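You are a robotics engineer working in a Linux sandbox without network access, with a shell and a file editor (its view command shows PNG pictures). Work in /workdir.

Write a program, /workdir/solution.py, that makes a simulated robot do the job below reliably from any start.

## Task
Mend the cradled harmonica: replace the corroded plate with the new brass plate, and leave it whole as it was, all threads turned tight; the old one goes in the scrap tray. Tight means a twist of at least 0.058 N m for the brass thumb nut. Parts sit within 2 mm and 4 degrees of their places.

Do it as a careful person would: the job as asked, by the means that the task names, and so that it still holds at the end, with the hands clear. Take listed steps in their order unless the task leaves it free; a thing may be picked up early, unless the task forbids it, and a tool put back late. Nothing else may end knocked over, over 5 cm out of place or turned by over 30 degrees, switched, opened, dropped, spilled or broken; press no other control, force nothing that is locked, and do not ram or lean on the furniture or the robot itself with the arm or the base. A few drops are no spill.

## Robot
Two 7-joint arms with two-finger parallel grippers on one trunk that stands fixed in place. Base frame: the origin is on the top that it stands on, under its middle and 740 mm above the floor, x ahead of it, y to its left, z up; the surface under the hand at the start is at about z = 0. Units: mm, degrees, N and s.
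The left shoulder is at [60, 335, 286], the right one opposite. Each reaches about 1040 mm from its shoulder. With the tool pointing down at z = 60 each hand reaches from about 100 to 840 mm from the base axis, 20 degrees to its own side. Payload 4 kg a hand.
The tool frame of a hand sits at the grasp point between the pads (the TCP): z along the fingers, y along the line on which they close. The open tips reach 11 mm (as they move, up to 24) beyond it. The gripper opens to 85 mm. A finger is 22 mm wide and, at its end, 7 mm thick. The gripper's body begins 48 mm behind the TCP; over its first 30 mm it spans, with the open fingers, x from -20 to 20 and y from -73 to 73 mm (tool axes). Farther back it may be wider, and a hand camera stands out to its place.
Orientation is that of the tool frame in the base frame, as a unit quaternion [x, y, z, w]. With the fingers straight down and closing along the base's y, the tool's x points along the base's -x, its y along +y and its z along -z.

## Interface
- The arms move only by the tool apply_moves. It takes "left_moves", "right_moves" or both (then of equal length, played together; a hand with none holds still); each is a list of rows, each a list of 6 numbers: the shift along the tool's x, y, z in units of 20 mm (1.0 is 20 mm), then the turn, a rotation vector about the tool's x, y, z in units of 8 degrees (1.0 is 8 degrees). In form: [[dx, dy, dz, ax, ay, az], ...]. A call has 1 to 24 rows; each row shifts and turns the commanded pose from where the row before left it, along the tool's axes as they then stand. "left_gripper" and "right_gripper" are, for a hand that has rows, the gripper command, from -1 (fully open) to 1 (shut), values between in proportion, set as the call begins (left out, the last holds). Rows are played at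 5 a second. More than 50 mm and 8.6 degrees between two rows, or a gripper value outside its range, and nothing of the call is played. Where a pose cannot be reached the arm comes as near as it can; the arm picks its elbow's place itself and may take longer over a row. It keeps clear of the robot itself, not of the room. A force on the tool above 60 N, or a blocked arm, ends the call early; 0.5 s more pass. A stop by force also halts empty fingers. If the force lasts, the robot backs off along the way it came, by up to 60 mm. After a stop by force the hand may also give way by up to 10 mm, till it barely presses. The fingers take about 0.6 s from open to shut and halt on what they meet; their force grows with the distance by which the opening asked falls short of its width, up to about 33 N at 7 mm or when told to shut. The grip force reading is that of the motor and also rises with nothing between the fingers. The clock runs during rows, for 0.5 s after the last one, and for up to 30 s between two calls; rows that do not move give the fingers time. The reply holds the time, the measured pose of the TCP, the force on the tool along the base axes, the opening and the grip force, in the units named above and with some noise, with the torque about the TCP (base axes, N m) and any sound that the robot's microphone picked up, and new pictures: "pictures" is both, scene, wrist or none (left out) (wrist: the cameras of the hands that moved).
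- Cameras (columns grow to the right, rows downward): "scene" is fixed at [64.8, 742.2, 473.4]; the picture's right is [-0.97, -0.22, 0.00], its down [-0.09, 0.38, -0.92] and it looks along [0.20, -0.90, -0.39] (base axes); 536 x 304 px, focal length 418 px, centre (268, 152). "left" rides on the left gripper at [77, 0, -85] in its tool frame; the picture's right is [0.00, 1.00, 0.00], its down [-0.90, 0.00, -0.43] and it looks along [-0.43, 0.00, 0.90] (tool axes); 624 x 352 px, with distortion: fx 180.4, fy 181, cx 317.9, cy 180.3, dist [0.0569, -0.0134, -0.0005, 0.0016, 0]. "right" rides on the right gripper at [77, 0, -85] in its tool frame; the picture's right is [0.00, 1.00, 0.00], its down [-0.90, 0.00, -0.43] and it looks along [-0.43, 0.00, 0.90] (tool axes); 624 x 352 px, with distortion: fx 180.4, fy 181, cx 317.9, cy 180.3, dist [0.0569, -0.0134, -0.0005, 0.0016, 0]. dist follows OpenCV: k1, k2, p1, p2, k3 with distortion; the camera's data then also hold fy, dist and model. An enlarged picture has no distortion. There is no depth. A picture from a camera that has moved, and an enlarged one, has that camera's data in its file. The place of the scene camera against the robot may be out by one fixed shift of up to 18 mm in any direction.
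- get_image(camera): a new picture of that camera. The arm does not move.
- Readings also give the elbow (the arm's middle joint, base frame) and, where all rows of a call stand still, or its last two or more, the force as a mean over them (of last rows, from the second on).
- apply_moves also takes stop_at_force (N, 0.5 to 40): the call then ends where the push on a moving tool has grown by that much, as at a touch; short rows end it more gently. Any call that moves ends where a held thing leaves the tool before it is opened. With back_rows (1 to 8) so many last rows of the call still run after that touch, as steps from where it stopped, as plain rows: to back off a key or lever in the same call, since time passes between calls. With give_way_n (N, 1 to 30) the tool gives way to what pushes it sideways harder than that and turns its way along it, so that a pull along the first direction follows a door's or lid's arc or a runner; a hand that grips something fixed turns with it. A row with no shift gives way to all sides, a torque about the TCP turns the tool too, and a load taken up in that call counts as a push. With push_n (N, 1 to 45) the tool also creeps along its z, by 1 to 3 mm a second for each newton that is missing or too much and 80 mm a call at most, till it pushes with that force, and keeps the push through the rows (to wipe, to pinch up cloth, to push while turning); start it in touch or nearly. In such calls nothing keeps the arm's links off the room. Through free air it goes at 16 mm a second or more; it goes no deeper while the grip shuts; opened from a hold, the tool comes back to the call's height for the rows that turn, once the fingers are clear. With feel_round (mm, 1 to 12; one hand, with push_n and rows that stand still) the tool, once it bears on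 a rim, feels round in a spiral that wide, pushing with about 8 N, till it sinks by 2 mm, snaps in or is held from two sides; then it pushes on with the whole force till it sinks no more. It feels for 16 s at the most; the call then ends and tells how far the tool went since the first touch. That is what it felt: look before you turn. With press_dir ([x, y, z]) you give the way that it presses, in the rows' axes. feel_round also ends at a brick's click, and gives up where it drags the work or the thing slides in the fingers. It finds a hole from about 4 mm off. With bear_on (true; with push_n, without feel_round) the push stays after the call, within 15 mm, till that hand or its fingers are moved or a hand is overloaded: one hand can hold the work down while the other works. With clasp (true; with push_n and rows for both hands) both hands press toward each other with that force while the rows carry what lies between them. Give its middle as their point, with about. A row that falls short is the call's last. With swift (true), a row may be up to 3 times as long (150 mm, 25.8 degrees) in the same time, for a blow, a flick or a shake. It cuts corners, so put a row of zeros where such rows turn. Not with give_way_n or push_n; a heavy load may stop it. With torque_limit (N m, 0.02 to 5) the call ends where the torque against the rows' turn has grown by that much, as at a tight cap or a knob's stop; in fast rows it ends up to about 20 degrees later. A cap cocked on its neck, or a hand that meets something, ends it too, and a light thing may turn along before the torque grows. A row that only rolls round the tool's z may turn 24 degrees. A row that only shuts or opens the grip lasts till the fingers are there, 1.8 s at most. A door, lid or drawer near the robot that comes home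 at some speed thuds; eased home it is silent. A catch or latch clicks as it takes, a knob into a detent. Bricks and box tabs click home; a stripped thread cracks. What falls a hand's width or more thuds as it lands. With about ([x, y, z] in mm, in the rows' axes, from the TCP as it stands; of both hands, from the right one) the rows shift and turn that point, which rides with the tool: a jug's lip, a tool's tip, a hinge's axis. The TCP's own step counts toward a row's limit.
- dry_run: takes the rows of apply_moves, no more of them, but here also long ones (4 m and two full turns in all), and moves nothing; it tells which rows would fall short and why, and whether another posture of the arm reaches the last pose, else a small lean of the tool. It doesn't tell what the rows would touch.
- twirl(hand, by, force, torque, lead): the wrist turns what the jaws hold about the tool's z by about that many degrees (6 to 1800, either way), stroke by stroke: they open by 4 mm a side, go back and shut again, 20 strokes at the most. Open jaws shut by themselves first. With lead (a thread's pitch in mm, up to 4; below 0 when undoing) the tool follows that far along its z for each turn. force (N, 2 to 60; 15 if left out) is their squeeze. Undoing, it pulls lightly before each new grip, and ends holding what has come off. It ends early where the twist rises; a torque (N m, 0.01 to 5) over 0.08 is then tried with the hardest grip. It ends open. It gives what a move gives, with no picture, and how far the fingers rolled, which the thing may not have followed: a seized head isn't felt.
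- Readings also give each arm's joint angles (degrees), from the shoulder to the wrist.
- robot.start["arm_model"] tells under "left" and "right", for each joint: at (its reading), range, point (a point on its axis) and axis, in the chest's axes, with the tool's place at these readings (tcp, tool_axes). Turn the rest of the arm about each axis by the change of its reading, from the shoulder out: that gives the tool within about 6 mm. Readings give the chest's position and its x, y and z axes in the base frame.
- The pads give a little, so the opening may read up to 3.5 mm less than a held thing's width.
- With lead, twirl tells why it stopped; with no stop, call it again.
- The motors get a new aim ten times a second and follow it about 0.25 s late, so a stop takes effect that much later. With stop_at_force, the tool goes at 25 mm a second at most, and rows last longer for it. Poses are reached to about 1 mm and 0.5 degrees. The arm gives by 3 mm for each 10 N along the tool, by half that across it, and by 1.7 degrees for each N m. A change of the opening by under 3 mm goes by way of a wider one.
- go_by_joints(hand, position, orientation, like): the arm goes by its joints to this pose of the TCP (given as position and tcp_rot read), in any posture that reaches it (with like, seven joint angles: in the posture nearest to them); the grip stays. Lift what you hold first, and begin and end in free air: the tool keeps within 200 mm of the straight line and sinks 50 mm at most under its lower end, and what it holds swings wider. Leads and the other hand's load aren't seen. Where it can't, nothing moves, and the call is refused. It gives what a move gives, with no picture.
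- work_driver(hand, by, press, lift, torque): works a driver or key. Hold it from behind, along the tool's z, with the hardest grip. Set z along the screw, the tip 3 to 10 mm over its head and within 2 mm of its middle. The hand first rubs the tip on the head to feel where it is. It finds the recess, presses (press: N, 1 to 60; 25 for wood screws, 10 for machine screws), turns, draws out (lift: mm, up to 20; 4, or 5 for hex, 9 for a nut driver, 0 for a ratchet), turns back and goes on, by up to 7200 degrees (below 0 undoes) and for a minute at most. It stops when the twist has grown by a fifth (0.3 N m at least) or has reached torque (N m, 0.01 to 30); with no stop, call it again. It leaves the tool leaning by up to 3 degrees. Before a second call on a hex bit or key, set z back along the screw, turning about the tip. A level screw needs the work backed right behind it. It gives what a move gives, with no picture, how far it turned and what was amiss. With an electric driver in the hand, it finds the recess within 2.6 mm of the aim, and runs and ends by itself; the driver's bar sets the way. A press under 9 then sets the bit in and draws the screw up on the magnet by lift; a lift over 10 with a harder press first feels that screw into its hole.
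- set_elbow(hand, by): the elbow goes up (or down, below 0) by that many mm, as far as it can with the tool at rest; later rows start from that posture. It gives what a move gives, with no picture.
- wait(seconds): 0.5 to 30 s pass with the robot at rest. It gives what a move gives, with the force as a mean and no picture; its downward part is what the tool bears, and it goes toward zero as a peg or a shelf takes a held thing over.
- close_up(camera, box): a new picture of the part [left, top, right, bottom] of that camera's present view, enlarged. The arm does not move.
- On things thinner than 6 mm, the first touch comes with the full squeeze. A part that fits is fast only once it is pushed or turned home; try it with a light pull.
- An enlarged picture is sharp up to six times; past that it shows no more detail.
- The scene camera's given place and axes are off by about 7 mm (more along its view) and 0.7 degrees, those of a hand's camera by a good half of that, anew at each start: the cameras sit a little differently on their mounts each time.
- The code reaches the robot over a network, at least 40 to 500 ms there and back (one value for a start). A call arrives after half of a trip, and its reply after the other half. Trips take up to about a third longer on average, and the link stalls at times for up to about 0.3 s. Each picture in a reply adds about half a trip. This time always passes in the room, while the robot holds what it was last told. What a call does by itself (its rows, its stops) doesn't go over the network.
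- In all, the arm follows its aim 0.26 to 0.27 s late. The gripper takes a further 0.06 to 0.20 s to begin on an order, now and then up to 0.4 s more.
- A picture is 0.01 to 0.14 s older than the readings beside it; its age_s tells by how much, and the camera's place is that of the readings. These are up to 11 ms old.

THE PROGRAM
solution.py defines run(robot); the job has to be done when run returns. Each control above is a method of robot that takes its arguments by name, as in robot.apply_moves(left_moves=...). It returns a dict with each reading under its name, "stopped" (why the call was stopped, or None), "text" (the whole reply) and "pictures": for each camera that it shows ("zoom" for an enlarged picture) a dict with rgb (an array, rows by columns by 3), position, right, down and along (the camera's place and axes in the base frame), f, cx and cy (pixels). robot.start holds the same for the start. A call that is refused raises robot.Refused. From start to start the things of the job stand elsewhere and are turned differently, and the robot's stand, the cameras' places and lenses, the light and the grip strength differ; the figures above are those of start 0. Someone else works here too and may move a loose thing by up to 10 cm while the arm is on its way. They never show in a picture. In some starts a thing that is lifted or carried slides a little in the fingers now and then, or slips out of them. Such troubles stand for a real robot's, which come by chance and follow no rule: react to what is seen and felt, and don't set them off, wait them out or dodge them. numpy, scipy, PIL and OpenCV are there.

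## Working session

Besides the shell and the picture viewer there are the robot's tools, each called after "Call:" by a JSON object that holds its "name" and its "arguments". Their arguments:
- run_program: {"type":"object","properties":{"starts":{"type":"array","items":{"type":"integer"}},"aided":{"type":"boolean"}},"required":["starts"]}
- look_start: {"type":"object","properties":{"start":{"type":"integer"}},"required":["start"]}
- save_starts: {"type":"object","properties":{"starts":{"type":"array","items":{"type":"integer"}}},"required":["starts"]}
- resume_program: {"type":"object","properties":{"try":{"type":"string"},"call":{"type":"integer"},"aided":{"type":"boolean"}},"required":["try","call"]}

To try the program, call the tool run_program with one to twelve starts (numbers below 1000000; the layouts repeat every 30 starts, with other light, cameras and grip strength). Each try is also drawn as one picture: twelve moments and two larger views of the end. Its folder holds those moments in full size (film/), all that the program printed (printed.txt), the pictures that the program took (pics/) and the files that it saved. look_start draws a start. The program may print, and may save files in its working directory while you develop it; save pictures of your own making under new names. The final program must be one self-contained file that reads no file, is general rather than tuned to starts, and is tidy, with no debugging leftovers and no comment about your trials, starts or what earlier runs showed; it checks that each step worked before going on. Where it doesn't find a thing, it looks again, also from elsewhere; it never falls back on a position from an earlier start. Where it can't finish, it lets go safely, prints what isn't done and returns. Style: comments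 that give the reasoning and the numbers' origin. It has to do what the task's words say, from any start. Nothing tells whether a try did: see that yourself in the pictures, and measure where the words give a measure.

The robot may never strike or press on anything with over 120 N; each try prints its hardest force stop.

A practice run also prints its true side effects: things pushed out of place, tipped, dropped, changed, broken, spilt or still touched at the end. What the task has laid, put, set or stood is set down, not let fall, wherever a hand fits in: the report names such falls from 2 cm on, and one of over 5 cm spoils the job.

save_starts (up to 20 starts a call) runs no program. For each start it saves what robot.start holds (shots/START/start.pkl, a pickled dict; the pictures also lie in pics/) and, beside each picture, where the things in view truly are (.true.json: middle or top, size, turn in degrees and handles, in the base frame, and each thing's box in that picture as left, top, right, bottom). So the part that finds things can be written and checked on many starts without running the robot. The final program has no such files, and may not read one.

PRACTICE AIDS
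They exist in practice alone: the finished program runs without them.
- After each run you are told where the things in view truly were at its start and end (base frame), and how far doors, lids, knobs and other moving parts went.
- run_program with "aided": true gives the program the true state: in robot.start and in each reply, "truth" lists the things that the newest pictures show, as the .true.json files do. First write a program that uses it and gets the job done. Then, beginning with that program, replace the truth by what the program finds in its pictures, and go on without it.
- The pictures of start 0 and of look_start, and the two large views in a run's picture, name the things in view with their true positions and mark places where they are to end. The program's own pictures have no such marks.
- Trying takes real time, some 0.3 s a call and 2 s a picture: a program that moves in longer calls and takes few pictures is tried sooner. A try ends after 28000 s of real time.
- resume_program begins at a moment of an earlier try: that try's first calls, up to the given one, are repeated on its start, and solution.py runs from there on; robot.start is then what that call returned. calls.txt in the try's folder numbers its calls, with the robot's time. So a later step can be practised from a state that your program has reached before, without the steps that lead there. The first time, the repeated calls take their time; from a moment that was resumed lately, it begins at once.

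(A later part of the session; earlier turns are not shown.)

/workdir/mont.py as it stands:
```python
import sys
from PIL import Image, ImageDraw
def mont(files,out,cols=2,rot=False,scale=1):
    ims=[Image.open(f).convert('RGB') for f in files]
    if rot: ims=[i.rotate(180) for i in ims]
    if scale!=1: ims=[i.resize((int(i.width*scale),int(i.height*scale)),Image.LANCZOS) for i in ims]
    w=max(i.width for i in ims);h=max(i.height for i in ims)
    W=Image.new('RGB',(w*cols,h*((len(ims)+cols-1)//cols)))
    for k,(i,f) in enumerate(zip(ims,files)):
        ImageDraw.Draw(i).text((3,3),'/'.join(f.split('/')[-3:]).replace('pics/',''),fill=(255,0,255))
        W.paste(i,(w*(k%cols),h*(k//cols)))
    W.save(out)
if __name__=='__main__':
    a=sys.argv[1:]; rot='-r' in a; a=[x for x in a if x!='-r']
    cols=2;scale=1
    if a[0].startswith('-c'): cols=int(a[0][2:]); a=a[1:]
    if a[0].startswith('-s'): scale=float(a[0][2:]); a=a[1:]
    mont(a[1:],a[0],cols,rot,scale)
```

Call:
{"name": "run_program", "arguments": {"starts": [0,3,4,7], "aided": true}}

```text
start 0: the program crashed; ended at 239 s after 96 calls; force stops 0; side effects: none; picture: runs/014_start0/film.png
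truly, at the start (base frame, mm): brass plate middle [212.0, -120.0, 18.0], turned -90.0 degrees; wooden comb middle [217.0, 95.0, 33.0], turned -90.0 degrees; silver plate middle [217.0, 95.0, 39.0], turned -90.0 degrees; top cover middle [217.0, 95.0, 43.0], turned -90.0 degrees; brass thumb nut middle [217.0, 168.0, 47.0], turned -90.0 degrees; brass thumb nut middle [217.0, 22.0, 47.0], turned -90.0 degrees; corroded plate middle [217.0, 95.0, 28.0], turned -90.0 degrees; harp scrap top [317.0, -115.0, 13.0], turned -90.0 degrees; scrap tray middle [317.0, -115.0, 19.0], turned -90.0 degrees; harmonica leaflet middle [505.0, 90.0, 133.0], turned -97.0 degrees; repair board middle [262.0, 95.0, 13.0], turned -90.0 degrees; blue plug middle [459.0, -278.0, 6.0], turned -90.0 degrees; blue patch lead middle [362.0, -301.0, 3.0]; trackball ball middle [214.0, -299.0, 31.0], turned 101.0 degrees; blue plug middle [459.0, -323.0, 6.0], turned -90.0 degrees; small white dish middle [214.0, -299.0, 10.0], turned -79.0 degrees
truly, at the end (base frame, mm): brass plate middle [212.0, -120.0, 18.0], turned -90.0 degrees; wooden comb middle [217.0, 96.0, 34.0], turned -90.0 degrees; silver plate middle [216.0, 96.0, 39.0], turned -90.0 degrees; top cover middle [216.0, 96.0, 43.0], turned -90.0 degrees; brass thumb nut middle [261.0, -16.0, 15.0], turned 157.0 degrees; brass thumb nut middle [261.0, 13.0, 15.0], turned 157.0 degrees; corroded plate middle [217.0, 96.0, 28.0], turned -90.0 degrees; harp scrap top [321.0, -115.0, 13.0], turned -92.0 degrees; lower cover middle [217.0, 96.0, 34.0], turned -90.0 degrees; repair board middle [262.0, 95.0, 13.0], turned -90.0 degrees; scrap tray middle [321.0, -115.0, 19.0], turned -92.0 degrees; harmonica leaflet middle [505.0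, 90.0, 133.0], turned -97.0 degrees; trackball ball middle [214.0, -299.0, 31.0], turned 101.0 degrees; small white dish middle [214.0, -299.0, 10.0], turned -79.0 degrees; red plug middle [459.0, 469.0, 6.0], turned -90.0 degrees; red patch lead middle [362.0, 492.0, 3.0]
 0.8] dR 0.2 F [-0.4, -1.0, 1.7] Tz 0.04 w 12.7 g 16.0 q7 123.6 
   T brass thumb nut [217.0, 23.0, 51.0] -46.0 0 [45.0, 56.0]
lin [217.  22.  79.] | t 215.7 p [215.8, 22.1, 80.0] e [-1.2  0.1  1. ] dR 0.2 F [0.18, 0.16, 0.07] Tz 0.01 w 12.7 g 15.9 q7 123.8 
      Txy [-0.02, -0.03, 0.01]
to [217.  22.  83.] | t 221.2 p [216.3, 22.3, 82.9] e [-0.7  0.3 -0.1] dR 0.0 F [-0.17, -0.26, -0.39] Tz 0.04 w 12.7 g 16.1 q7 -4.2 
to [262.  15.  83.] | t 223.6 p [262.1, 12.9, 82.3] e [ 0.1 -2.1 -0.7] dR 0.0 F [0.22, -0.31, -0.22] Tz -0.02 w 12.7 g 15.8 q7 1.6 
to [262.   15.   42.6] | t 225.5 p [259.6, 13.7, 42.1] e [-2.4 -1.3 -0.5] dR 0.0 F [0.21, 0.02, -0.29] Tz -0.01 w 12.7 g 15.8 q7 -2.3 
lin [262.   15.   35.6] | t 227.3 p [260.7, 14.0, 39.6] e [-1.3 -1.   0. ] dR 0.1 F [-0.4, -0.4, -0.4] Tz 0.01 w 12.7 g 15.6 q7 -2.3 ['stopped in row 5 (right hand): the force on the tool changed by as much as was asked; the commanded pose now l']
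      Txy [0.01, -0.02, 0.01]
still | t 228.4 p [260.7, 14.0, 39.5] e [-1.3 -1.  -0.1] dR 0.1 F [-0.08, -0.16, -0.09] Tz -0.01 w 24.4 g 0.2 q7 -2.3 
to [262.   15.   64.6] | t 230.2 p [260.8, 14.6, 65.9] e [-1.2 -0.4  1.3] dR 0.1 F [-0.03, -0.33, 0.18] Tz 0.03 w 24.4 g 0.1 q7 0.0 
   T brass thumb nut [261.0, -16.0, 15.0] 157.0 0 [9.0, 20.0] {}
   T brass thumb nut [261.0, 13.0, 15.0] 157.0 0 [9.0, 20.0] {}
to [217.  91.  85.] | t 232.9 p [217.6, 91.4, 86.1] e [0.6 0.4 1.1] dR 0.1 F [0.09, -0.04, 0.17] Tz 0.0 w 50.4 g 0.0 q7 -5.2 
to [217. -55.  85.] | t 235.9 p [217.1, -54.7, 84.2] e [ 0.1  0.3 -0.8] dR 0.1 F [-0.14, -0.55, -0.07] Tz 0.0 w 50.4 g 0.1 q7 -0.8 
to [217.  95.  85.] | t 238.7 p [219.5, 94.3, 87.4] e [ 2.5 -0.7  2.4] dR 0.1 F [-0.04, 0.48, -0.2] Tz 0.0 w 50.4 g 0.1 q7 -5.1 
Traceback (most recent call last):
  File "solution.py", line 180, in run
    studs(R,x,y)
    ~~~~~^^^^^^^
  File "solution.py", line 161, in studs
    R.to([x,y,85]); pic(R); R.zoom([x,y-73,47],25); tr(R.last)
                            ~~~~~~^^^^^^^^^^^^^^^^
  File "solution.py", line 51, in zoom
    q=s.R.inv().apply(np.array(P)-s.p)-[77,0,-85]
      ^^^
  File "solution.py", line 14, in R
    def R(s): return Rot.from_quat(s.last[s.side+'_tcp_rot'])
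                                   ~~~~~~^^^^^^^^^^^^^^^^^^^
KeyError: 'right_tcp_rot'

start 3: the program crashed; ended at 231 s after 88 calls; force stops 0; side effects: none; picture: runs/014_start3/film.png
truly, at the start (base frame, mm): brass plate middle [212.0, -120.0, 18.0], turned -90.0 degrees; wooden comb middle [217.0, 95.0, 33.0], turned -90.0 degrees; silver plate middle [217.0, 95.0, 39.0], turned -90.0 degrees; top cover middle [217.0, 95.0, 43.0], turned -90.0 degrees; brass thumb nut middle [217.0, 22.0, 47.0], turned -90.0 degrees; corroded plate middle [217.0, 95.0, 28.0], turned -90.0 degrees; harp scrap top [317.0, -115.0, 13.0], turned -90.0 degrees; harmonica leaflet middle [514.0, 189.0, 133.0], turned -86.0 degrees; scrap tray middle [317.0, -115.0, 19.0], turned -90.0 degrees; red plug middle [459.0, 468.0, 6.0], turned -90.0 degrees; blue plug middle [459.0, -278.0, 6.0], turned -90.0 degrees; red plug middle [459.0, 514.0, 6.0], turned -90.0 degrees; blue plug middle [459.0, -324.0, 6.0], turned -90.0 degrees; blue patch lead middle [362.0, -301.0, 3.0]; red patch lead middle [362.0, 492.0, 3.0]; trackball ball middle [209.0, -282.0, 31.0], turned 83.0 degrees
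truly, at the end (base frame, mm): brass plate middle [212.0, -120.0, 18.0], turned -90.0 degrees; wooden comb middle [217.0, 95.0, 34.0], turned -90.0 degrees; silver plate middle [217.0, 95.0, 39.0], turned -90.0 degrees; top cover middle [217.0, 95.0, 43.0], turned -90.0 degrees; brass thumb nut middle [262.0, -14.0, 15.0], turned 157.0 degrees; brass thumb nut middle [261.0, 16.0, 15.0], turned 157.0 degrees; corroded plate middle [217.0, 95.0, 28.0], turned -90.0 degrees; harp scrap top [320.0, -115.0, 13.0], turned -92.0 degrees; lower cover middle [217.0, 95.0, 34.0], turned -90.0 degrees; repair board middle [262.0, 95.0, 13.0], turned -90.0 degrees; harmonica leaflet middle [514.0, 189.0, 133.0], turned -86.0 degrees; scrap tray middle [320.0, -115.0, 19.0], turned -92.0 degrees; red plug middle [459.0, 468.0, 6.0], turned -90.0 degrees; red plug middle [459.0, 514.0, 6.0], turned -90.0 degrees; trackball ball middle [209.0, -282.0, 31.0], turned 83.0 degrees; red patch lead middle [362.0, 492.0, 3.0]
 [0.2 0.6 0.8] dR 0.3 F [-0.2, 0.0, 2.7] Tz 0.03 w 12.8 g 16.2 q7 123.6 
   T brass thumb nut [217.0, 22.0, 51.0] -46.0 1 [45.0, 56.0]
lin [217.  22.  79.] | t 208.2 p [216.9, 21.5, 79.2] e [-0.1 -0.5  0.2] dR 0.4 F [-0.09, 0.04, -0.12] Tz 0.04 w 12.8 g 16.3 q7 123.7 
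      Txy [-0.04, 0.01, 0.04]
to [217.  22.  83.] | t 213.7 p [216.6, 22.1, 82.7] e [-0.4  0.1 -0.3] dR 0.2 F [0.1, 0.0, -0.29] Tz 0.0 w 12.8 g 15.6 q7 -3.9 
to [262.  15.  83.] | t 215.9 p [261.0, 14.4, 82.4] e [-1.  -0.6 -0.6] dR 0.2 F [-0.12, -0.21, -0.04] Tz 0.0 w 12.8 g 15.8 q7 2.7 
to [262.   15.   42.6] | t 217.8 p [259.1, 15.7, 41.6] e [-2.9  0.7 -1. ] dR 0.2 F [-0.06, 0.29, -0.37] Tz 0.01 w 12.8 g 15.7 q7 -2.2 
lin [262.   15.   35.6] | t 219.6 p [261.4, 15.6, 39.6] e [-0.6  0.6  0. ] dR 0.2 F [-0.3, 0.2, 0.3] Tz 0.03 w 12.8 g 16.0 q7 -2.1 ['stopped in row 5 (right hand): the force on the tool changed by as much as was asked; the commanded pose now l']
      Txy [-0.01, 0.0, 0.03]
still | t 220.8 p [261.3, 15.5, 39.5] e [-0.7  0.5 -0.1] dR 0.2 F [-0.16, -0.02, 0.16] Tz 0.01 w 24.4 g 0.0 q7 -2.1 
to [262.   15.   64.6] | t 222.6 p [261.0, 14.8, 64.4] e [-1.  -0.2 -0.2] dR 0.2 F [-0.22, -0.24, 0.32] Tz 0.01 w 24.4 g 0.1 q7 0.2 
   T brass thumb nut [262.0, -14.0, 15.0] 157.0 0 [9.0, 20.0] {}
   T brass thumb nut [261.0, 16.0, 15.0] 157.0 0 [9.0, 20.0] {}
to [217.  91.  85.] | t 225.1 p [216.1, 90.5, 84.9] e [-0.9 -0.5 -0.1] dR 0.2 F [0.05, 0.02, 0.11] Tz 0.05 w 50.4 g 0.1 q7 -5.2 
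to [217. -55.  85.] | t 227.9 p [216.1, -55.2, 84.2] e [-0.9 -0.2 -0.8] dR 0.2 F [0.02, -0.27, -0.03] Tz 0.03 w 50.4 g 0.1 q7 -0.7 
to [217.  95.  85.] | t 230.6 p [215.0, 96.4, 84.9] e [-2.   1.4 -0.1] dR 0.2 F [0.0, 0.28, -0.1] Tz 0.02 w 50.4 g 0.0 q7 -4.8 
Traceback (most recent call last):
  File "solution.py", line 180, in run
    studs(R,x,y)
    ~~~~~^^^^^^^
  File "solution.py", line 161, in studs
    R.to([x,y,85]); pic(R); R.zoom([x,y-73,47],25); tr(R.last)
                            ~~~~~~^^^^^^^^^^^^^^^^
  File "solution.py", line 51, in zoom
    q=s.R.inv().apply(np.array(P)-s.p)-[77,0,-85]
      ^^^
  File "solution.py", line 14, in R
    def R(s): return Rot.from_quat(s.last[s.side+'_tcp_rot'])
                                   ~~~~~~^^^^^^^^^^^^^^^^^^^
KeyError: 'right_tcp_rot'

start 4: the program crashed; ended at 229 s after 88 calls; force stops 0; side effects: none; picture: runs/014_start4/film.png
truly, at the start (base frame, mm): brass plate middle [212.0, -120.0, 18.0], turned -90.0 degrees; top cover middle [217.0, 95.0, 43.0], turned -90.0 degrees; harp scrap top [317.0, -115.0, 13.0], turned -90.0 degrees; harmonica leaflet middle [503.0, -17.0, 133.0], turned -87.0 degrees; scrap tray middle [317.0, -115.0, 19.0], turned -90.0 degrees; blue plug middle [459.0, -278.0, 6.0], turned -90.0 degrees; red plug middle [459.0, 468.0, 6.0], turned -90.0 degrees; blue patch lead middle [362.0, -301.0, 3.0]; blue plug middle [459.0, -324.0, 6.0], turned -90.0 degrees; red plug middle [459.0, 514.0, 6.0], turned -90.0 degrees; trackball ball middle [222.0, -296.0, 31.0], turned 90.0 degrees; red patch lead middle [362.0, 492.0, 3.0]; small white dish middle [222.0, -296.0, 10.0], turned -90.0 degrees; repair board middle [262.0, 95.0, 13.0], turned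 -90.0 degrees; green t-shirt middle [319.0, -489.0, 50.0]; white tub middle [325.0, -485.0, 43.0], turned -90.0 degrees
truly, at the end (base frame, mm): brass plate middle [212.0, -120.0, 18.0], turned -90.0 degrees; wooden comb middle [217.0, 95.0, 34.0], turned -90.0 degrees; silver plate middle [217.0, 95.0, 39.0], turned -90.0 degrees; top cover middle [216.0, 95.0, 43.0], turned -90.0 degrees; brass thumb nut middle [262.0, -14.0, 15.0], turned 157.0 degrees; brass thumb nut middle [262.0, 14.0, 15.0], turned 156.0 degrees; corroded plate middle [217.0, 95.0, 28.0], turned -90.0 degrees; harp scrap top [320.0, -115.0, 13.0], turned -92.0 degrees; lower cover middle [217.0, 95.0, 34.0], turned -90.0 degrees; repair board middle [262.0, 95.0, 13.0], turned -90.0 degrees; scrap tray middle [320.0, -115.0, 19.0], turned -92.0 degrees; harmonica leaflet middle [503.0, -17.0, 133.0], turned -87.0 degrees; red plug middle [459.0, 468.0, 6.0], turned -90.0 degrees; red plug middle [459.0, 514.0, 6.0], turned -90.0 degrees; red patch lead middle [362.0, 492.0, 3.0]; trackball ball middle [222.0, -296.0, 31.0], turned 90.0 degrees
0.1  0.2] dR 0.1 F [0.0, -0.9, 1.4] Tz 0.01 w 12.3 g 19.7 q7 123.9 
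   T brass thumb nut [217.0, 22.0, 51.0] -46.0 0 [45.0, 56.0]
lin [217.  22.  79.] | t 206.9 p [216.6, 22.0, 78.2] e [-0.4  0.  -0.8] dR 0.3 F [-0.25, 0.26, -0.01] Tz 0.01 w 12.3 g 19.9 q7 124.1 
      Txy [0.0, 0.0, 0.01]
to [217.  22.  83.] | t 212.4 p [217.0, 22.3, 82.3] e [ 0.   0.3 -0.7] dR 0.4 F [-0.04, -0.12, -0.11] Tz 0.04 w 12.3 g 19.5 q7 -2.7 
to [262.  15.  83.] | t 214.5 p [262.0, 13.8, 85.1] e [ 0.  -1.2  2.1] dR 0.4 F [0.31, -0.13, -0.19] Tz -0.01 w 12.3 g 19.9 q7 3.1 
to [262.   15.   42.6] | t 216.3 p [262.8, 13.4, 44.9] e [ 0.8 -1.6  2.3] dR 0.4 F [0.16, 0.17, -0.33] Tz -0.03 w 12.3 g 19.8 q7 -0.1 
lin [262.   15.   35.6] | t 218.3 p [262.5, 14.3, 38.9] e [ 0.5 -0.7  0. ] dR 0.4 F [-0.1, -0.5, 0.8] Tz 0.02 w 12.3 g 19.9 q7 -0.7 ['stopped in row 7 (right hand): the force on the tool changed by as much as was asked; the commanded pose now l']
      Txy [-0.03, 0.01, 0.02]
still | t 219.4 p [262.5, 14.3, 38.9] e [ 0.5 -0.7  0. ] dR 0.4 F [0.1, -0.17, 0.41] Tz 0.01 w 24.5 g 0.1 q7 -0.7 
to [262.   15.   63.9] | t 221.1 p [262.3, 14.3, 63.5] e [ 0.3 -0.7 -0.4] dR 0.4 F [0.0, -0.08, 0.39] Tz -0.01 w 24.5 g 0.2 q7 1.5 
   T brass thumb nut [262.0, -14.0, 15.0] 157.0 0 [9.0, 20.0] {}
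   T brass thumb nut [262.0, 14.0, 15.0] 156.0 0 [9.0, 20.0] {}
to [217.  91.  85.] | t 223.6 p [217.3, 89.7, 84.2] e [ 0.3 -1.3 -0.8] dR 0.4 F [-0.11, 0.13, 0.11] Tz 0.01 w 50.4 g 0.1 q7 -4.2 
to [217. -55.  85.] | t 226.3 p [214.9, -56.3, 86.1] e [-2.1 -1.3  1.1] dR 0.4 F [-0.04, -0.2, -0.02] Tz 0.01 w 50.4 g 0.1 q7 0.7 
to [217.  95.  85.] | t 229.0 p [217.0, 94.5, 84.7] e [ 0.  -0.5 -0.3] dR 0.4 F [-0.16, 0.38, -0.11] Tz 0.01 w 50.4 g 0.1 q7 -3.7 
Traceback (most recent call last):
  File "solution.py", line 180, in run
    studs(R,x,y)
    ~~~~~^^^^^^^
  File "solution.py", line 161, in studs
    R.to([x,y,85]); pic(R); R.zoom([x,y-73,47],25); tr(R.last)
                            ~~~~~~^^^^^^^^^^^^^^^^
  File "solution.py", line 51, in zoom
    q=s.R.inv().apply(np.array(P)-s.p)-[77,0,-85]
      ^^^
  File "solution.py", line 14, in R
    def R(s): return Rot.from_quat(s.last[s.side+'_tcp_rot'])
                                   ~~~~~~^^^^^^^^^^^^^^^^^^^
KeyError: 'right_tcp_rot'

start 7: the program crashed; ended at 219 s after 96 calls; force stops 0; side effects: none; picture: runs/014_start7/film.png
truly, at the start (base frame, mm): brass plate middle [212.0, -120.0, 18.0], turned -90.0 degrees; wooden comb middle [217.0, 95.0, 33.0], turned -90.0 degrees; silver plate middle [217.0, 95.0, 39.0], turned -90.0 degrees; top cover middle [217.0, 95.0, 43.0], turned -90.0 degrees; brass thumb nut middle [217.0, 168.0, 47.0], turned -90.0 degrees; brass thumb nut middle [217.0, 22.0, 47.0], turned -90.0 degrees; corroded plate middle [217.0, 95.0, 28.0], turned -90.0 degrees; harp scrap top [317.0, -115.0, 13.0], turned -90.0 degrees; harmonica leaflet middle [497.0, -12.0, 133.0], turned -90.0 degrees; scrap tray middle [317.0, -115.0, 19.0], turned -90.0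 degrees; blue plug middle [459.0, -278.0, 6.0], turned -90.0 degrees; red plug middle [459.0, 469.0, 6.0], turned -90.0 degrees; blue patch lead middle [362.0, -301.0, 3.0]; blue plug middle [459.0, -323.0, 6.0], turned -90.0 degrees; red patch lead middle [362.0, 492.0, 3.0]; red plug middle [459.0, 514.0, 6.0], turned -90.0 degrees
truly, at the end (base frame, mm): brass plate middle [199.0, -76.0, 18.0], turned -91.0 degrees; wooden comb middle [197.0, 142.0, 37.0], turned -101.0 degrees; silver plate middle [198.0, 142.0, 43.0], turned -101.0 degrees; top cover middle [199.0, 142.0, 46.0], turned -101.0 degrees; brass thumb nut middle [250.0, 29.0, 15.0], turned 156.0 degrees; brass thumb nut middle [251.0, 58.0, 15.0], turned 156.0 degrees; corroded plate middle [196.0, 142.0, 31.0], turned -101.0 degrees; harp scrap top [306.0, -72.0, 13.0], turned -92.0 degrees; lower cover middle [197.0, 142.0, 38.0], turned -101.0 degrees; repair board middle [252.0, 140.0, 13.0], turned -91.0 degrees; scrap tray middle [306.0, -72.0, 19.0], turned -92.0 degrees; harmonica leaflet middle [497.0, -12.0, 133.0], turned -90.0 degrees; red plug middle [459.0, 469.0, 6.0], turned -90.0 degrees; red patch lead middle [362.0, 492.0, 3.0]; red plug middle [459.0, 514.0, 6.0], turned -90.0 degrees; blue patch lead middle [362.0, -301.0, 3.0]
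 e [ 0.4 -0.1  1.3] dR 0.2 F [0.3, 0.2, -0.3] Tz 0.0 w 12.8 g 13.7 q7 126.0 
   T brass thumb nut [217.0, 23.0, 52.0] -46.0 0 [46.0, 57.0]
lin [217.  22.  79.] | t 198.3 p [216.9, 22.0, 78.9] e [-0.1  0.  -0.1] dR 0.4 F [-0.1, 0.04, 0.03] Tz 0.0 w 12.8 g 13.4 q7 126.0 
      Txy [-0.03, -0.04, 0.0]
to [217.  22.  83.] | t 203.7 p [216.9, 22.6, 83.8] e [-0.1  0.6  0.8] dR 0.1 F [0.1, -0.23, -0.14] Tz 0.05 w 12.8 g 13.2 q7 0.4 
to [262.  15.  83.] | t 205.5 p [260.9, 14.2, 82.5] e [-1.1 -0.8 -0.5] dR 0.1 F [0.28, 0.06, -0.2] Tz 0.03 w 12.8 g 13.4 q7 6.7 
to [262.   15.   42.6] | t 207.3 p [261.2, 14.6, 42.9] e [-0.8 -0.4  0.3] dR 0.1 F [-0.07, 0.0, -0.41] Tz -0.02 w 12.8 g 13.5 q7 2.7 
lin [262.   15.   35.6] | t 209.0 p [261.9, 14.6, 38.6] e [-0.1 -0.4  0. ] dR 0.3 F [0.3, -0.1, 0.2] Tz 0.0 w 12.8 g 13.2 q7 2.4 ['stopped in row 6 (right hand): the force on the tool changed by as much as was asked; the commanded pose now l']
      Txy [-0.01, 0.02, 0.0]
still | t 210.0 p [261.8, 14.6, 38.5] e [-0.2 -0.4 -0.1] dR 0.3 F [-0.45, -0.01, 0.14] Tz -0.01 w 24.3 g 0.1 q7 2.4 
to [262.   15.   63.6] | t 211.6 p [261.4, 13.4, 63.3] e [-0.6 -1.6 -0.3] dR 0.3 F [-0.21, -0.04, 0.21] Tz -0.01 w 24.3 g 0.1 q7 4.3 
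   T brass thumb nut [261.0, -15.0, 15.0] 157.0 0 [9.0, 20.0] {}
   T brass thumb nut [262.0, 14.0, 15.0] 157.0 0 [9.0, 20.0] {}
to [217.  91.  85.] | t 213.9 p [216.6, 89.7, 84.6] e [-0.4 -1.3 -0.4] dR 0.3 F [0.05, 0.16, 0.06] Tz 0.0 w 50.6 g 0.1 q7 -1.6 
to [217. -55.  85.] | t 216.3 p [218.3, -55.8, 84.8] e [ 1.3 -0.8 -0.2] dR 0.3 F [-0.04, -0.29, 0.19] Tz -0.01 w 50.6 g 0.1 q7 4.0 
to [217.  95.  85.] | t 218.8 p [217.1, 94.2, 82.1] e [ 0.1 -0.8 -2.9] dR 0.3 F [0.33, 0.28, -0.01] Tz 0.01 w 50.6 g 0.0 q7 -1.4 
Traceback (most recent call last):
  File "solution.py", line 180, in run
    studs(R,x,y)
    ~~~~~^^^^^^^
  File "solution.py", line 161, in studs
    R.to([x,y,85]); pic(R); R.zoom([x,y-73,47],25); tr(R.last)
                            ~~~~~~^^^^^^^^^^^^^^^^
  File "solution.py", line 51, in zoom
    q=s.R.inv().apply(np.array(P)-s.p)-[77,0,-85]
      ^^^
  File "solution.py", line 14, in R
    def R(s): return Rot.from_quat(s.last[s.side+'_tcp_rot'])
                                   ~~~~~~^^^^^^^^^^^^^^^^^^^
KeyError: 'right_tcp_rot'
```

```bash
cd /workdir; ls -d runs/* | tail -4
```

```text
runs/014_start0
runs/014_start3
runs/014_start4
runs/014_start7
```

```bash
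cd /workdir && ls && cat dev/lib1.py && cat dev/e10.py
```

```text
dev
mont.py
pics
runs
shots
solution.py
start0
truths.py
import numpy as np, cv2, json, time
from scipy.spatial.transform import Rotation as Rot
np.set_printoptions(precision=2,suppress=True,linewidth=150)
def down(yaw=0, pitch=0, roll=0):
    return Rot.from_euler('z',yaw,degrees=True)*Rot.from_quat([0,1,0,0])*Rot.from_euler('y',pitch,degrees=True)*Rot.from_euler('x',roll,degrees=True)
def G(w): return 1-2*w/85.
class Arm:
    def __init__(s,robot,side):
        s.r=robot; s.side=side; s.last=robot.start; s.sync()
    def sync(s): s.cp=s.p; s.cR=s.R
    @property
    def p(s): return np.array(s.last[s.side+'_position'],float)
    @property
    def R(s): return Rot.from_quat(s.last[s.side+'_tcp_rot'])
    def rows(s,p,R,step=40,astep=8):
        p0,R0=s.cp,s.cR
        rv=(R0.inv()*R).as_rotvec()
        n=max(1,int(np.ceil(max(np.linalg.norm(np.array(p)-p0)/step,np.degrees(np.linalg.norm(rv))/astep))))
        rows=[]
        for i in range(n):
            Ri=R0*Rot.from_rotvec(rv*i/n)
            rows.append(list(Ri.inv().apply((np.array(p)-p0)/n)/20)+list(np.degrees(rv)/n/8))
        return [[float(x) for x in r] for r in rows]
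    def call(s,rows,grip=None,**k):
        a={s.side+'_moves':rows}
        if grip is not None: a[s.side+'_gripper']=float(grip)
        s.last=s.r.apply_moves(**a,**k)
        return s.last
    def go(s,p,R=None,grip=None,step=40,astep=8,settle=2,**k):
        R=s.cR if R is None else R
        rows=s.rows(p,R,step,astep)+[[0]*6]*settle
        s.cp=np.array(p,float); s.cR=R
        while rows:
            s.call(rows[:24],grip,**k); rows=rows[24:]
            if s.last['stopped']: s.sync(); break
        s.show('go %s'%np.round(p,1))
        return s.last
    def still(s,n=2,grip=None,**k):
        s.call([[0]*6]*n,grip,**k); s.show('still')
    def wait(s,t):
        s.last=s.r.wait(seconds=t); s.show('wait')
    def show(s,tag=''):
        l=s.last;d=s.side
        print(tag,'| t',l['clock'],'p',l[d+'_position'],'dR',np.degrees((s.R*s.cR.inv()).as_rotvec()),'F',l[d+'_ft_force'],'T',l[d+'_torque'],'w',l[d+'_grip_width'],'g',l[d+'_grasp_force'],'stop',l['stopped'], s.extra())
    def extra(s):
        ls=[x for x in s.last['text'].split('\n') if not x.startswith(('left_','right_','clock','chest','left joints','right joints'))]
        return ls
    def zoom(s,P,half=40,ar=352/624):
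        pic=s.r.get_image(camera=s.side)['pictures'][s.side] if not hasattr(s,'K') else None
        if pic is not None: s.K=pic
        q=s.R.inv().apply(np.array(P)-s.p)-[77,0,-85]
        x=q[1]; y=q@[-.903,0,-.43]; z=q@[-.43,0,.903]
        u=317.9+180.4*x/z; v=180.3+181*y/z; h=180.4*half/z
        return s.r.close_up(camera=s.side,box=[int(max(0,u-h)),int(max(0,v-h*ar)),int(min(624,u+h)),int(min(352,v+h*ar))])
def tr(r,names=('plate','comb','cover','nut')):
    for x in r.get('truth',[]):
        if any(n in x['name'] for n in names): print('   T',x['name'],x.get('centre'),x.get('yaw'),x.get('tilt'),x.get('foot_top_z'),{k:v for k,v in x.items() if k not in('name','centre','yaw','tilt','foot_top_z','box','size')})
def _fine(s,p,R=None,tol=0.2,n=5,grip=None,verbose=True):
    R=s.cR if R is None else R
    for i in range(n):
        e=np.array(p)-s.p; rv=np.degrees((s.R.inv()*R).as_rotvec())
        if np.linalg.norm(e)<tol and np.linalg.norm(rv)<0.2: break
        row=list(s.R.inv().apply(e)/20)+list(rv/8 if np.linalg.norm(rv)>=0.2 else [0,0,0])
        s.call([[float(x) for x in row]],grip)
        if verbose: print('  fine',e,'->',np.array(p)-s.p,'t',s.last['clock'])
    s.cp=np.array(p,float); s.cR=R
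Arm.fine=_fine
def _rel(s,d,n=1,grip=None,**k):
    row=[float(x) for x in s.R.inv().apply(np.array(d,float))/20/n]+[0,0,0]
    p0=s.p; s.call([row]*n,grip,**k); s.sync(); s.show('rel %s err %s'%(d,s.p-p0-d))
Arm.rel=_rel
def _roll(s,deg,grip=None,step=24,pre=1,**k):
    n=int(np.ceil(abs(deg)/step))
    rows=[[0]*6]*(pre if grip is not None else 0)+[[0,0,0,0,0,deg/n/8]]*n
    s.call(rows,grip,**k)
    if s.last['stopped']: s.sync()
    else: s.cR=s.cR*Rot.from_euler('z',deg,degrees=True)
    s.show('roll %d'%deg)
Arm.roll=_roll
def _show(s,tag=''):
    l=s.last;d=s.side
    print(tag,'| t',l['clock'],'p',l[d+'_position'],'e',s.p-s.cp,'dR %.1f'%np.degrees((s.R*s.cR.inv()).magnitude()),'F',l.get(d+'_mean force',l[d+'_ft_force']),'Tz',l[d+'_torque'][2],'w',l[d+'_grip_width'],'g',l[d+'_grasp_force'],'q7',l[d+'_joint angles'][6],[x[:110] for x in s.extra()] or '')
Arm.show=_show
def _to(s,p,R=None,grip=None,**k):
    # long rows first, short ones at the end
    R=s.cR if R is None else R
    p=np.array(p,float)
    rows=s.rows(p,R,30,8)+[[0,0,.002,0,0,0],[0,0,-.002,0,0,0]]*2
    s.cp=p; s.cR=R
    while rows:
        s.call(rows[:24],grip,**k); rows=rows[24:]
        if s.last['stopped']: s.sync(); break
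    s.show('to %s'%p)
Arm.to=_to
def nutinfo(r,y):
    for x in r.get('truth',[]):
        if 'nut' in x['name'] and abs(x['centre'][1]-y)<30: print('   T',x['centre'],x['yaw'],x['tilt'],x['foot_top_z'])
def low(r):
    for x in r.get('truth',[]):
        if 'top cover' in x['name']: return x['tilt'],x['foot_top_z']
def _torque(s,n=5):
    t=[]
    for i in range(n):
        s.last=s.r.wait(seconds=.5); t.append(s.last[s.side+'_torque'][2])
    print('   torque',np.round(np.mean(t),3),t,'w',s.last[s.side+'_grip_width'],'g',s.last[s.side+'_grasp_force'])
    return np.mean(t)
Arm.torque=_torque
def tip(w): return float(np.interp(w,[0,14,30,40,60,85],[24.4,24.4,23.4,22.4,18.6,10.9]))
def TT(R,name,near=None):
    c=[x for x in R.last.get('truth',[]) if x['name']==name]
    if near is not None: c.sort(key=lambda x:np.linalg.norm(np.array(x['centre'][:2])-near[:2]))
    if c: print('   T',name,c[0]['centre'],c[0]['yaw'],c[0]['tilt'],c[0]['foot_top_z'])
    return c[0] if c else None
def resync(s,p0,p1):
    t=s.last['stopped'] or ''
    if 'line' in t:
        d=(p1-p0)/np.linalg.norm(p1-p0); s.cp=p0+d*((s.p-p0)@d)
    else: s.cp=s.p
def lin(s,p,step=1.,settle=0,grip=None,**k):
    p=np.array(p,float); p0=s.cp.copy(); rows=s.rows(p,s.cR,step)+[[0]*6]*settle
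    s.cp=p
    while rows:
        s.call(rows[:24],grip,**k); rows=rows[24:]
        if s.last['stopped']: resync(s,p0,p); break
    s.show('lin %s'%p); print('      Txy',s.last['right_torque'])
    return s.last['stopped']
def settle(s,tol=(.5,.5,.4),n=8):
    for i in range(n):
        e=s.p-s.cp
        if np.all(np.abs(e)<=tol): break
        s.call([[0,0,.002*(-1)**i,0,0,0]])
    s.show('settled %d'%i)
def pic(R):
    R.last=R.r.get_image(camera='right'); R.K=1
def unscrew(R,x,y):
    R.to([x,y,95],down(-90),grip=G(23)); pic(R)
    R.roll(157.5); R.to([x,y,72]); settle(R)
    for i in range(10):
        R.still(1,grip=G(9)); R.roll(-315); TT(R,'brass thumb nut',np.array([x,y]))
        if i>=6:
            p=R.cp.copy(); st=lin(R,p+[0,0,4],1.5,5)
            if R.last['right_grip_width']<11: lin(R,p,2,grip=G(22)); R.still(1,grip=G(9)); lin(R,p+[0,0,4],1.5,5)
            if R.last['right_mean force'][2]>-.7: break
            lin(R,p,2)
        R.roll(315,grip=G(21))
        if i%2: lin(R,R.cp+[0,0,1.0],2)
    R.to(R.cp+[0,0,4],down(-90+0))
def putdown(R,x,y,zlow,w):
    R.to([x,y,R.cp[2]]); R.to([x,y,zlow+4]); lin(R,[x,y,zlow-3],1,stop_at_force=2)
    R.still(1,grip=G(w)); R.to(R.cp+[0,0,25])
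def take(R,x,y,ztip,w,yaw=-90,flat=False):
    z=ztip+tip(w)
    R.to([x,y,max(z+25,R.cp[2])],down(yaw),grip=G(w+8)); 
    if flat:
        R.to([x,y,z+4]); lin(R,[x,y,z-4],.7,stop_at_force=2); lin(R,R.cp+[0,0,.8],1)
    else: R.to([x,y,z]); settle(R)
    R.still(3,grip=1 if w>20 else G(8))
def studs(R,x,y):
    for d in (0,-146):
        R.to([x,y+d-4,85],down(-90),grip=G(50)); R.zoom([x,y+d+73,47],18)
    R.to([x,y,85]); pic(R); R.zoom([x,y-73,47],25); tr(R.last)
def insert(R,x,y,zb,zseat,name):
    # zb: TCP height over the part's underside
    R.to([x,y,47.5+3+zb],down(-90)); pic(R); R.zoom([x,y+73,50],18); R.zoom([x,y-73,50],25)
    for i in range(8):
        lin(R,[x,y,47.5-2.5+zb],1.5,4); 
        if R.last['right_mean force'][2]<1.2: break
        TT(R,name)
        lin(R,[x,y,47.5+1.5+zb],2)
    lin(R,[x,y,zseat-2+zb],1.3,stop_at_force=4); TT(R,name)
    R.still(1,grip=G(38)); R.to(R.cp+[0,0,25]); tr(R.last)
def run(robot):
    t0=time.time()
    R=Arm(robot,'right'); x,y=217,95
    R.to([x,y,200],down(-90)); pic(R)
    for k,yy in enumerate((y+73,y-73)):
        unscrew(R,x,yy); R.zoom(R.p+[0,0,-20],20)
        off=R.cp[2]-8-45.4
        putdown(R,262,y-110+30*k,9+off,24); pic(R); tr(R.last,['nut'])
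    studs(R,x,y)
    spots={'top cover':(272,y+95),'silver plate':(330,y+120),'wooden comb':(160-25,y+20),'corroded plate':(317,-115)}
    for name,zt,zb,w in [('top cover',41,40,28),('silver plate',36.5,38.4,30),('wooden comb',31,28.4,28),('corroded plate',24.5,26.6,30)]:
        take(R,x,y,zt,w); TT(R,name)
        lin(R,R.cp+[0,0,47.5+3-zb],1.5,4); pic(R); tr(R.last)
        sx,sy=spots[name]; floor={'wooden comb':0,'corroded plate':13}.get(name,9)
        putdown(R,sx,sy,floor+tip(w)+max(0,zt-zb),38); pic(R); TT(R,name)
        R.zoom([sx,sy+73,floor+3],25)
        R.to(R.cp+[0,0,30])
        studs(R,x,y)
    print(time.time()-t0)
    for name,zt,zseat,w in [('brass plate',14.5,26.6,30),('wooden comb',3,28.4,28),('silver plate',9,38.4,30),('top cover',10,40.2,28)]:
        sx,sy=spots.get(name,(212,-120))
        R.to([sx,sy,95],down(-90),grip=G(50)); pic(R); t=TT(R,name)
        sx,sy=t['centre'][:2]
        take(R,sx,sy,zt,w,t['yaw'],flat=name=='silver plate'); zb=R.p[2]-t['foot_top_z'][0]
        lin(R,R.cp+[0,0,6],2); R.to([sx,sy,50.5+zb]); pic(R); TT(R,name)
        t=TT(R,'lower cover') or {'centre':[x,y]}
        insert(R,x,y,zb,zseat,name)
    print(time.time()-t0)
    for k,yy in enumerate((y+73,y-73)):
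        R.to([262,y-110+30*k,90],down(-90),grip=G(24)); pic(R); t=TT(R,'brass thumb nut',np.array([262,y-110+30*k]))
        take(R,*t['centre'][:2],13,14); zb=R.p[2]-9
        lin(R,R.cp+[0,0,6],2); R.to([R.cp[0],R.cp[1],50+zb]); R.zoom(R.p+[0,0,-18],20)
        R.to([x,yy,50+zb],down(67.5))
        for i in range(8):
            lin(R,[x,yy,45.2+zb],1.5,4); TT(R,'brass thumb nut',np.array([x,yy]))
            if R.last['right_mean force'][2]<2.5: break
            lin(R,[x,yy,49+zb],2)
        lin(R,R.cp+[0,0,-.6],1,3)
        for i in range(10):
            R.roll(315,torque_limit=.06); TT(R,'brass thumb nut',np.array([x,yy]))
            if R.last['stopped']: break
            R.roll(-315,grip=G(21)); lin(R,[x,yy,max(72,75-i*.6)],5); R.still(1,grip=G(9))
        R.torque(4)
        R.still(1,grip=G(21)); TT(R,'brass thumb nut',np.array([x,yy])); R.to(R.cp,down(0)); R.still(1,grip=1 if k else G(9))
        for i in range(16):
            R.roll(4+2*k); TT(R,'brass thumb nut',np.array([x,yy])); R.torque(3)
        R.still(1,grip=G(24)); R.to(R.cp+[0,0,20],down(-90))
    pic(R); tr(R.last); print(time.time()-t0)
```

```bash
cd /workdir && ls runs/014_start7 runs/014_start7/pics runs/014_start7/film && tail -40 runs/014_start7/printed.txt | cut -c1-300 && tail -15 runs/014_start7/calls.txt | cut -c1-250
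```

```text
runs/014_start7:
calls.txt
film
film.png
pics
printed.txt
solution.py

runs/014_start7/film:
00_0s.png
01_17s.png
02_29s.png
03_47s.png
04_64s.png
05_82s.png
06_94s.png
07_116s.png
08_140s.png
09_174s.png
10_196s.png
11_219s.png

runs/014_start7/pics:
000_left.json
000_left.png
000_right.json
000_right.png
000_scene.json
000_scene.png
002_right.json
002_right.png
005_right.json
005_right.png
057_zoom.json
057_zoom.png
064_right.json
064_right.png
066_right.json
066_right.png
111_zoom.json
111_zoom.png
118_right.json
118_right.png
120_zoom.json
120_zoom.png
122_zoom.json
122_zoom.png
125_right.json
125_right.png
roll -315 | t 184.5 p [217.3, 22.1, 74.5] e [0.3 0.1 0.5] dR 0.3 F [0.5, -1.2, 1.1] Tz -0.03 w 12.7 g 13.8 q7 123.9 
   T brass thumb nut [218.0, 23.0, 51.0] -1.0 0 [45.0, 56.0]
roll 315 | t 189.7 p [216.3, 21.8, 73.1] e [-0.7 -0.2 -0.9] dR 0.1 F [-1.5, 0.2, -0.7] Tz -0.01 w 21.7 g 0.0 q7 -85.6 
lin [217.  22.  75.] | t 190.4 p [217.2, 21.9, 74.5] e [ 0.2 -0.1 -0.5] dR 0.1 F [-0.8, 0.0, -0.3] Tz -0.04 w 21.7 g 0.0 q7 -85.8 
      Txy [0.04, -0.01, -0.04]
still | t 191.4 p [217.3, 21.9, 74.5] e [ 0.3 -0.1 -0.5] dR 0.1 F [0.16, 0.41, -0.05] Tz -0.01 w 12.8 g 12.9 q7 -85.8 
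roll -315 | t 196.1 p [217.4, 21.9, 76.3] e [ 0.4 -0.1  1.3] dR 0.2 F [0.3, 0.2, -0.3] Tz 0.0 w 12.8 g 13.7 q7 126.0 
   T brass thumb nut [217.0, 23.0, 52.0] -46.0 0 [46.0, 57.0]
lin [217.  22.  79.] | t 198.3 p [216.9, 22.0, 78.9] e [-0.1  0.  -0.1] dR 0.4 F [-0.1, 0.04, 0.03] Tz 0.0 w 12.8 g 13.4 q7 126.0 
      Txy [-0.03, -0.04, 0.0]
to [217.  22.  83.] | t 203.7 p [216.9, 22.6, 83.8] e [-0.1  0.6  0.8] dR 0.1 F [0.1, -0.23, -0.14] Tz 0.05 w 12.8 g 13.2 q7 0.4 
to [262.  15.  83.] | t 205.5 p [260.9, 14.2, 82.5] e [-1.1 -0.8 -0.5] dR 0.1 F [0.28, 0.06, -0.2] Tz 0.03 w 12.8 g 13.4 q7 6.7 
to [262.   15.   42.6] | t 207.3 p [261.2, 14.6, 42.9] e [-0.8 -0.4  0.3] dR 0.1 F [-0.07, 0.0, -0.41] Tz -0.02 w 12.8 g 13.5 q7 2.7 
lin [262.   15.   35.6] | t 209.0 p [261.9, 14.6, 38.6] e [-0.1 -0.4  0. ] dR 0.3 F [0.3, -0.1, 0.2] Tz 0.0 w 12.8 g 13.2 q7 2.4 ['stopped in row 6 (right hand): the force on the tool changed by as much as was asked; the commanded pose now l']
      Txy [-0.01, 0.02, 0.0]
still | t 210.0 p [261.8, 14.6, 38.5] e [-0.2 -0.4 -0.1] dR 0.3 F [-0.45, -0.01, 0.14] Tz -0.01 w 24.3 g 0.1 q7 2.4 
to [262.   15.   63.6] | t 211.6 p [261.4, 13.4, 63.3] e [-0.6 -1.6 -0.3] dR 0.3 F [-0.21, -0.04, 0.21] Tz -0.01 w 24.3 g 0.1 q7 4.3 
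   T brass thumb nut [261.0, -15.0, 15.0] 157.0 0 [9.0, 20.0] {}
   T brass thumb nut [262.0, 14.0, 15.0] 157.0 0 [9.0, 20.0] {}
to [217.  91.  85.] | t 213.9 p [216.6, 89.7, 84.6] e [-0.4 -1.3 -0.4] dR 0.3 F [0.05, 0.16, 0.06] Tz 0.0 w 50.6 g 0.1 q7 -1.6 
to [217. -55.  85.] | t 216.3 p [218.3, -55.8, 84.8] e [ 1.3 -0.8 -0.2] dR 0.3 F [-0.04, -0.29, 0.19] Tz -0.01 w 50.6 g 0.1 q7 4.0 
to [217.  95.  85.] | t 218.8 p [217.1, 94.2, 82.1] e [ 0.1 -0.8 -2.9] dR 0.3 F [0.33, 0.28, -0.01] Tz 0.01 w 50.6 g 0.0 q7 -1.4 
Traceback (most recent call last):
  File "solution.py", line 180, in run
    studs(R,x,y)
    ~~~~~^^^^^^^
  File "solution.py", line 161, in studs
    R.to([x,y,85]); pic(R); R.zoom([x,y-73,47],25); tr(R.last)
                            ~~~~~~^^^^^^^^^^^^^^^^
  File "solution.py", line 51, in zoom
    q=s.R.inv().apply(np.array(P)-s.p)-[77,0,-85]
      ^^^
  File "solution.py", line 14, in R
    def R(s): return Rot.from_quat(s.last[s.side+'_tcp_rot'])
                                   ~~~~~~^^^^^^^^^^^^^^^^^^^
KeyError: 'right_tcp_rot'
82 198.3 s apply_moves
83 203.7 s apply_moves
84 203.7 s close_up
85 205.5 s apply_moves
86 207.3 s apply_moves
87 209.0 s apply_moves
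88 210.0 s apply_moves
89 211.6 s apply_moves
90 211.6 s get_image
91 213.9 s apply_moves
92 213.9 s close_up
93 216.3 s apply_moves
94 216.4 s close_up
95 218.8 s apply_moves
96 218.8 s get_image
```

```bash
cd /workdir && python3 mont.py -c2 -s1.2 pics/m.png runs/014_start7/pics/118_right.png runs/014_start7/pics/125_right.png runs/014_start7/pics/120_zoom.png runs/014_start7/pics/122_zoom.png runs/014_start0/pics/120_zoom.png runs/014_start0/pics/122_zoom.png; ls runs/014_start0/pics
```

```text
000_left.json
000_left.png
000_right.json
000_right.png
000_scene.json
000_scene.png
002_right.json
002_right.png
005_right.json
005_right.png
057_zoom.json
057_zoom.png
064_right.json
064_right.png
066_right.json
066_right.png
111_zoom.json
111_zoom.png
118_right.json
118_right.png
120_zoom.json
120_zoom.png
122_zoom.json
122_zoom.png
125_right.json
125_right.png
```

View /workdir/runs/014_start7/film.png

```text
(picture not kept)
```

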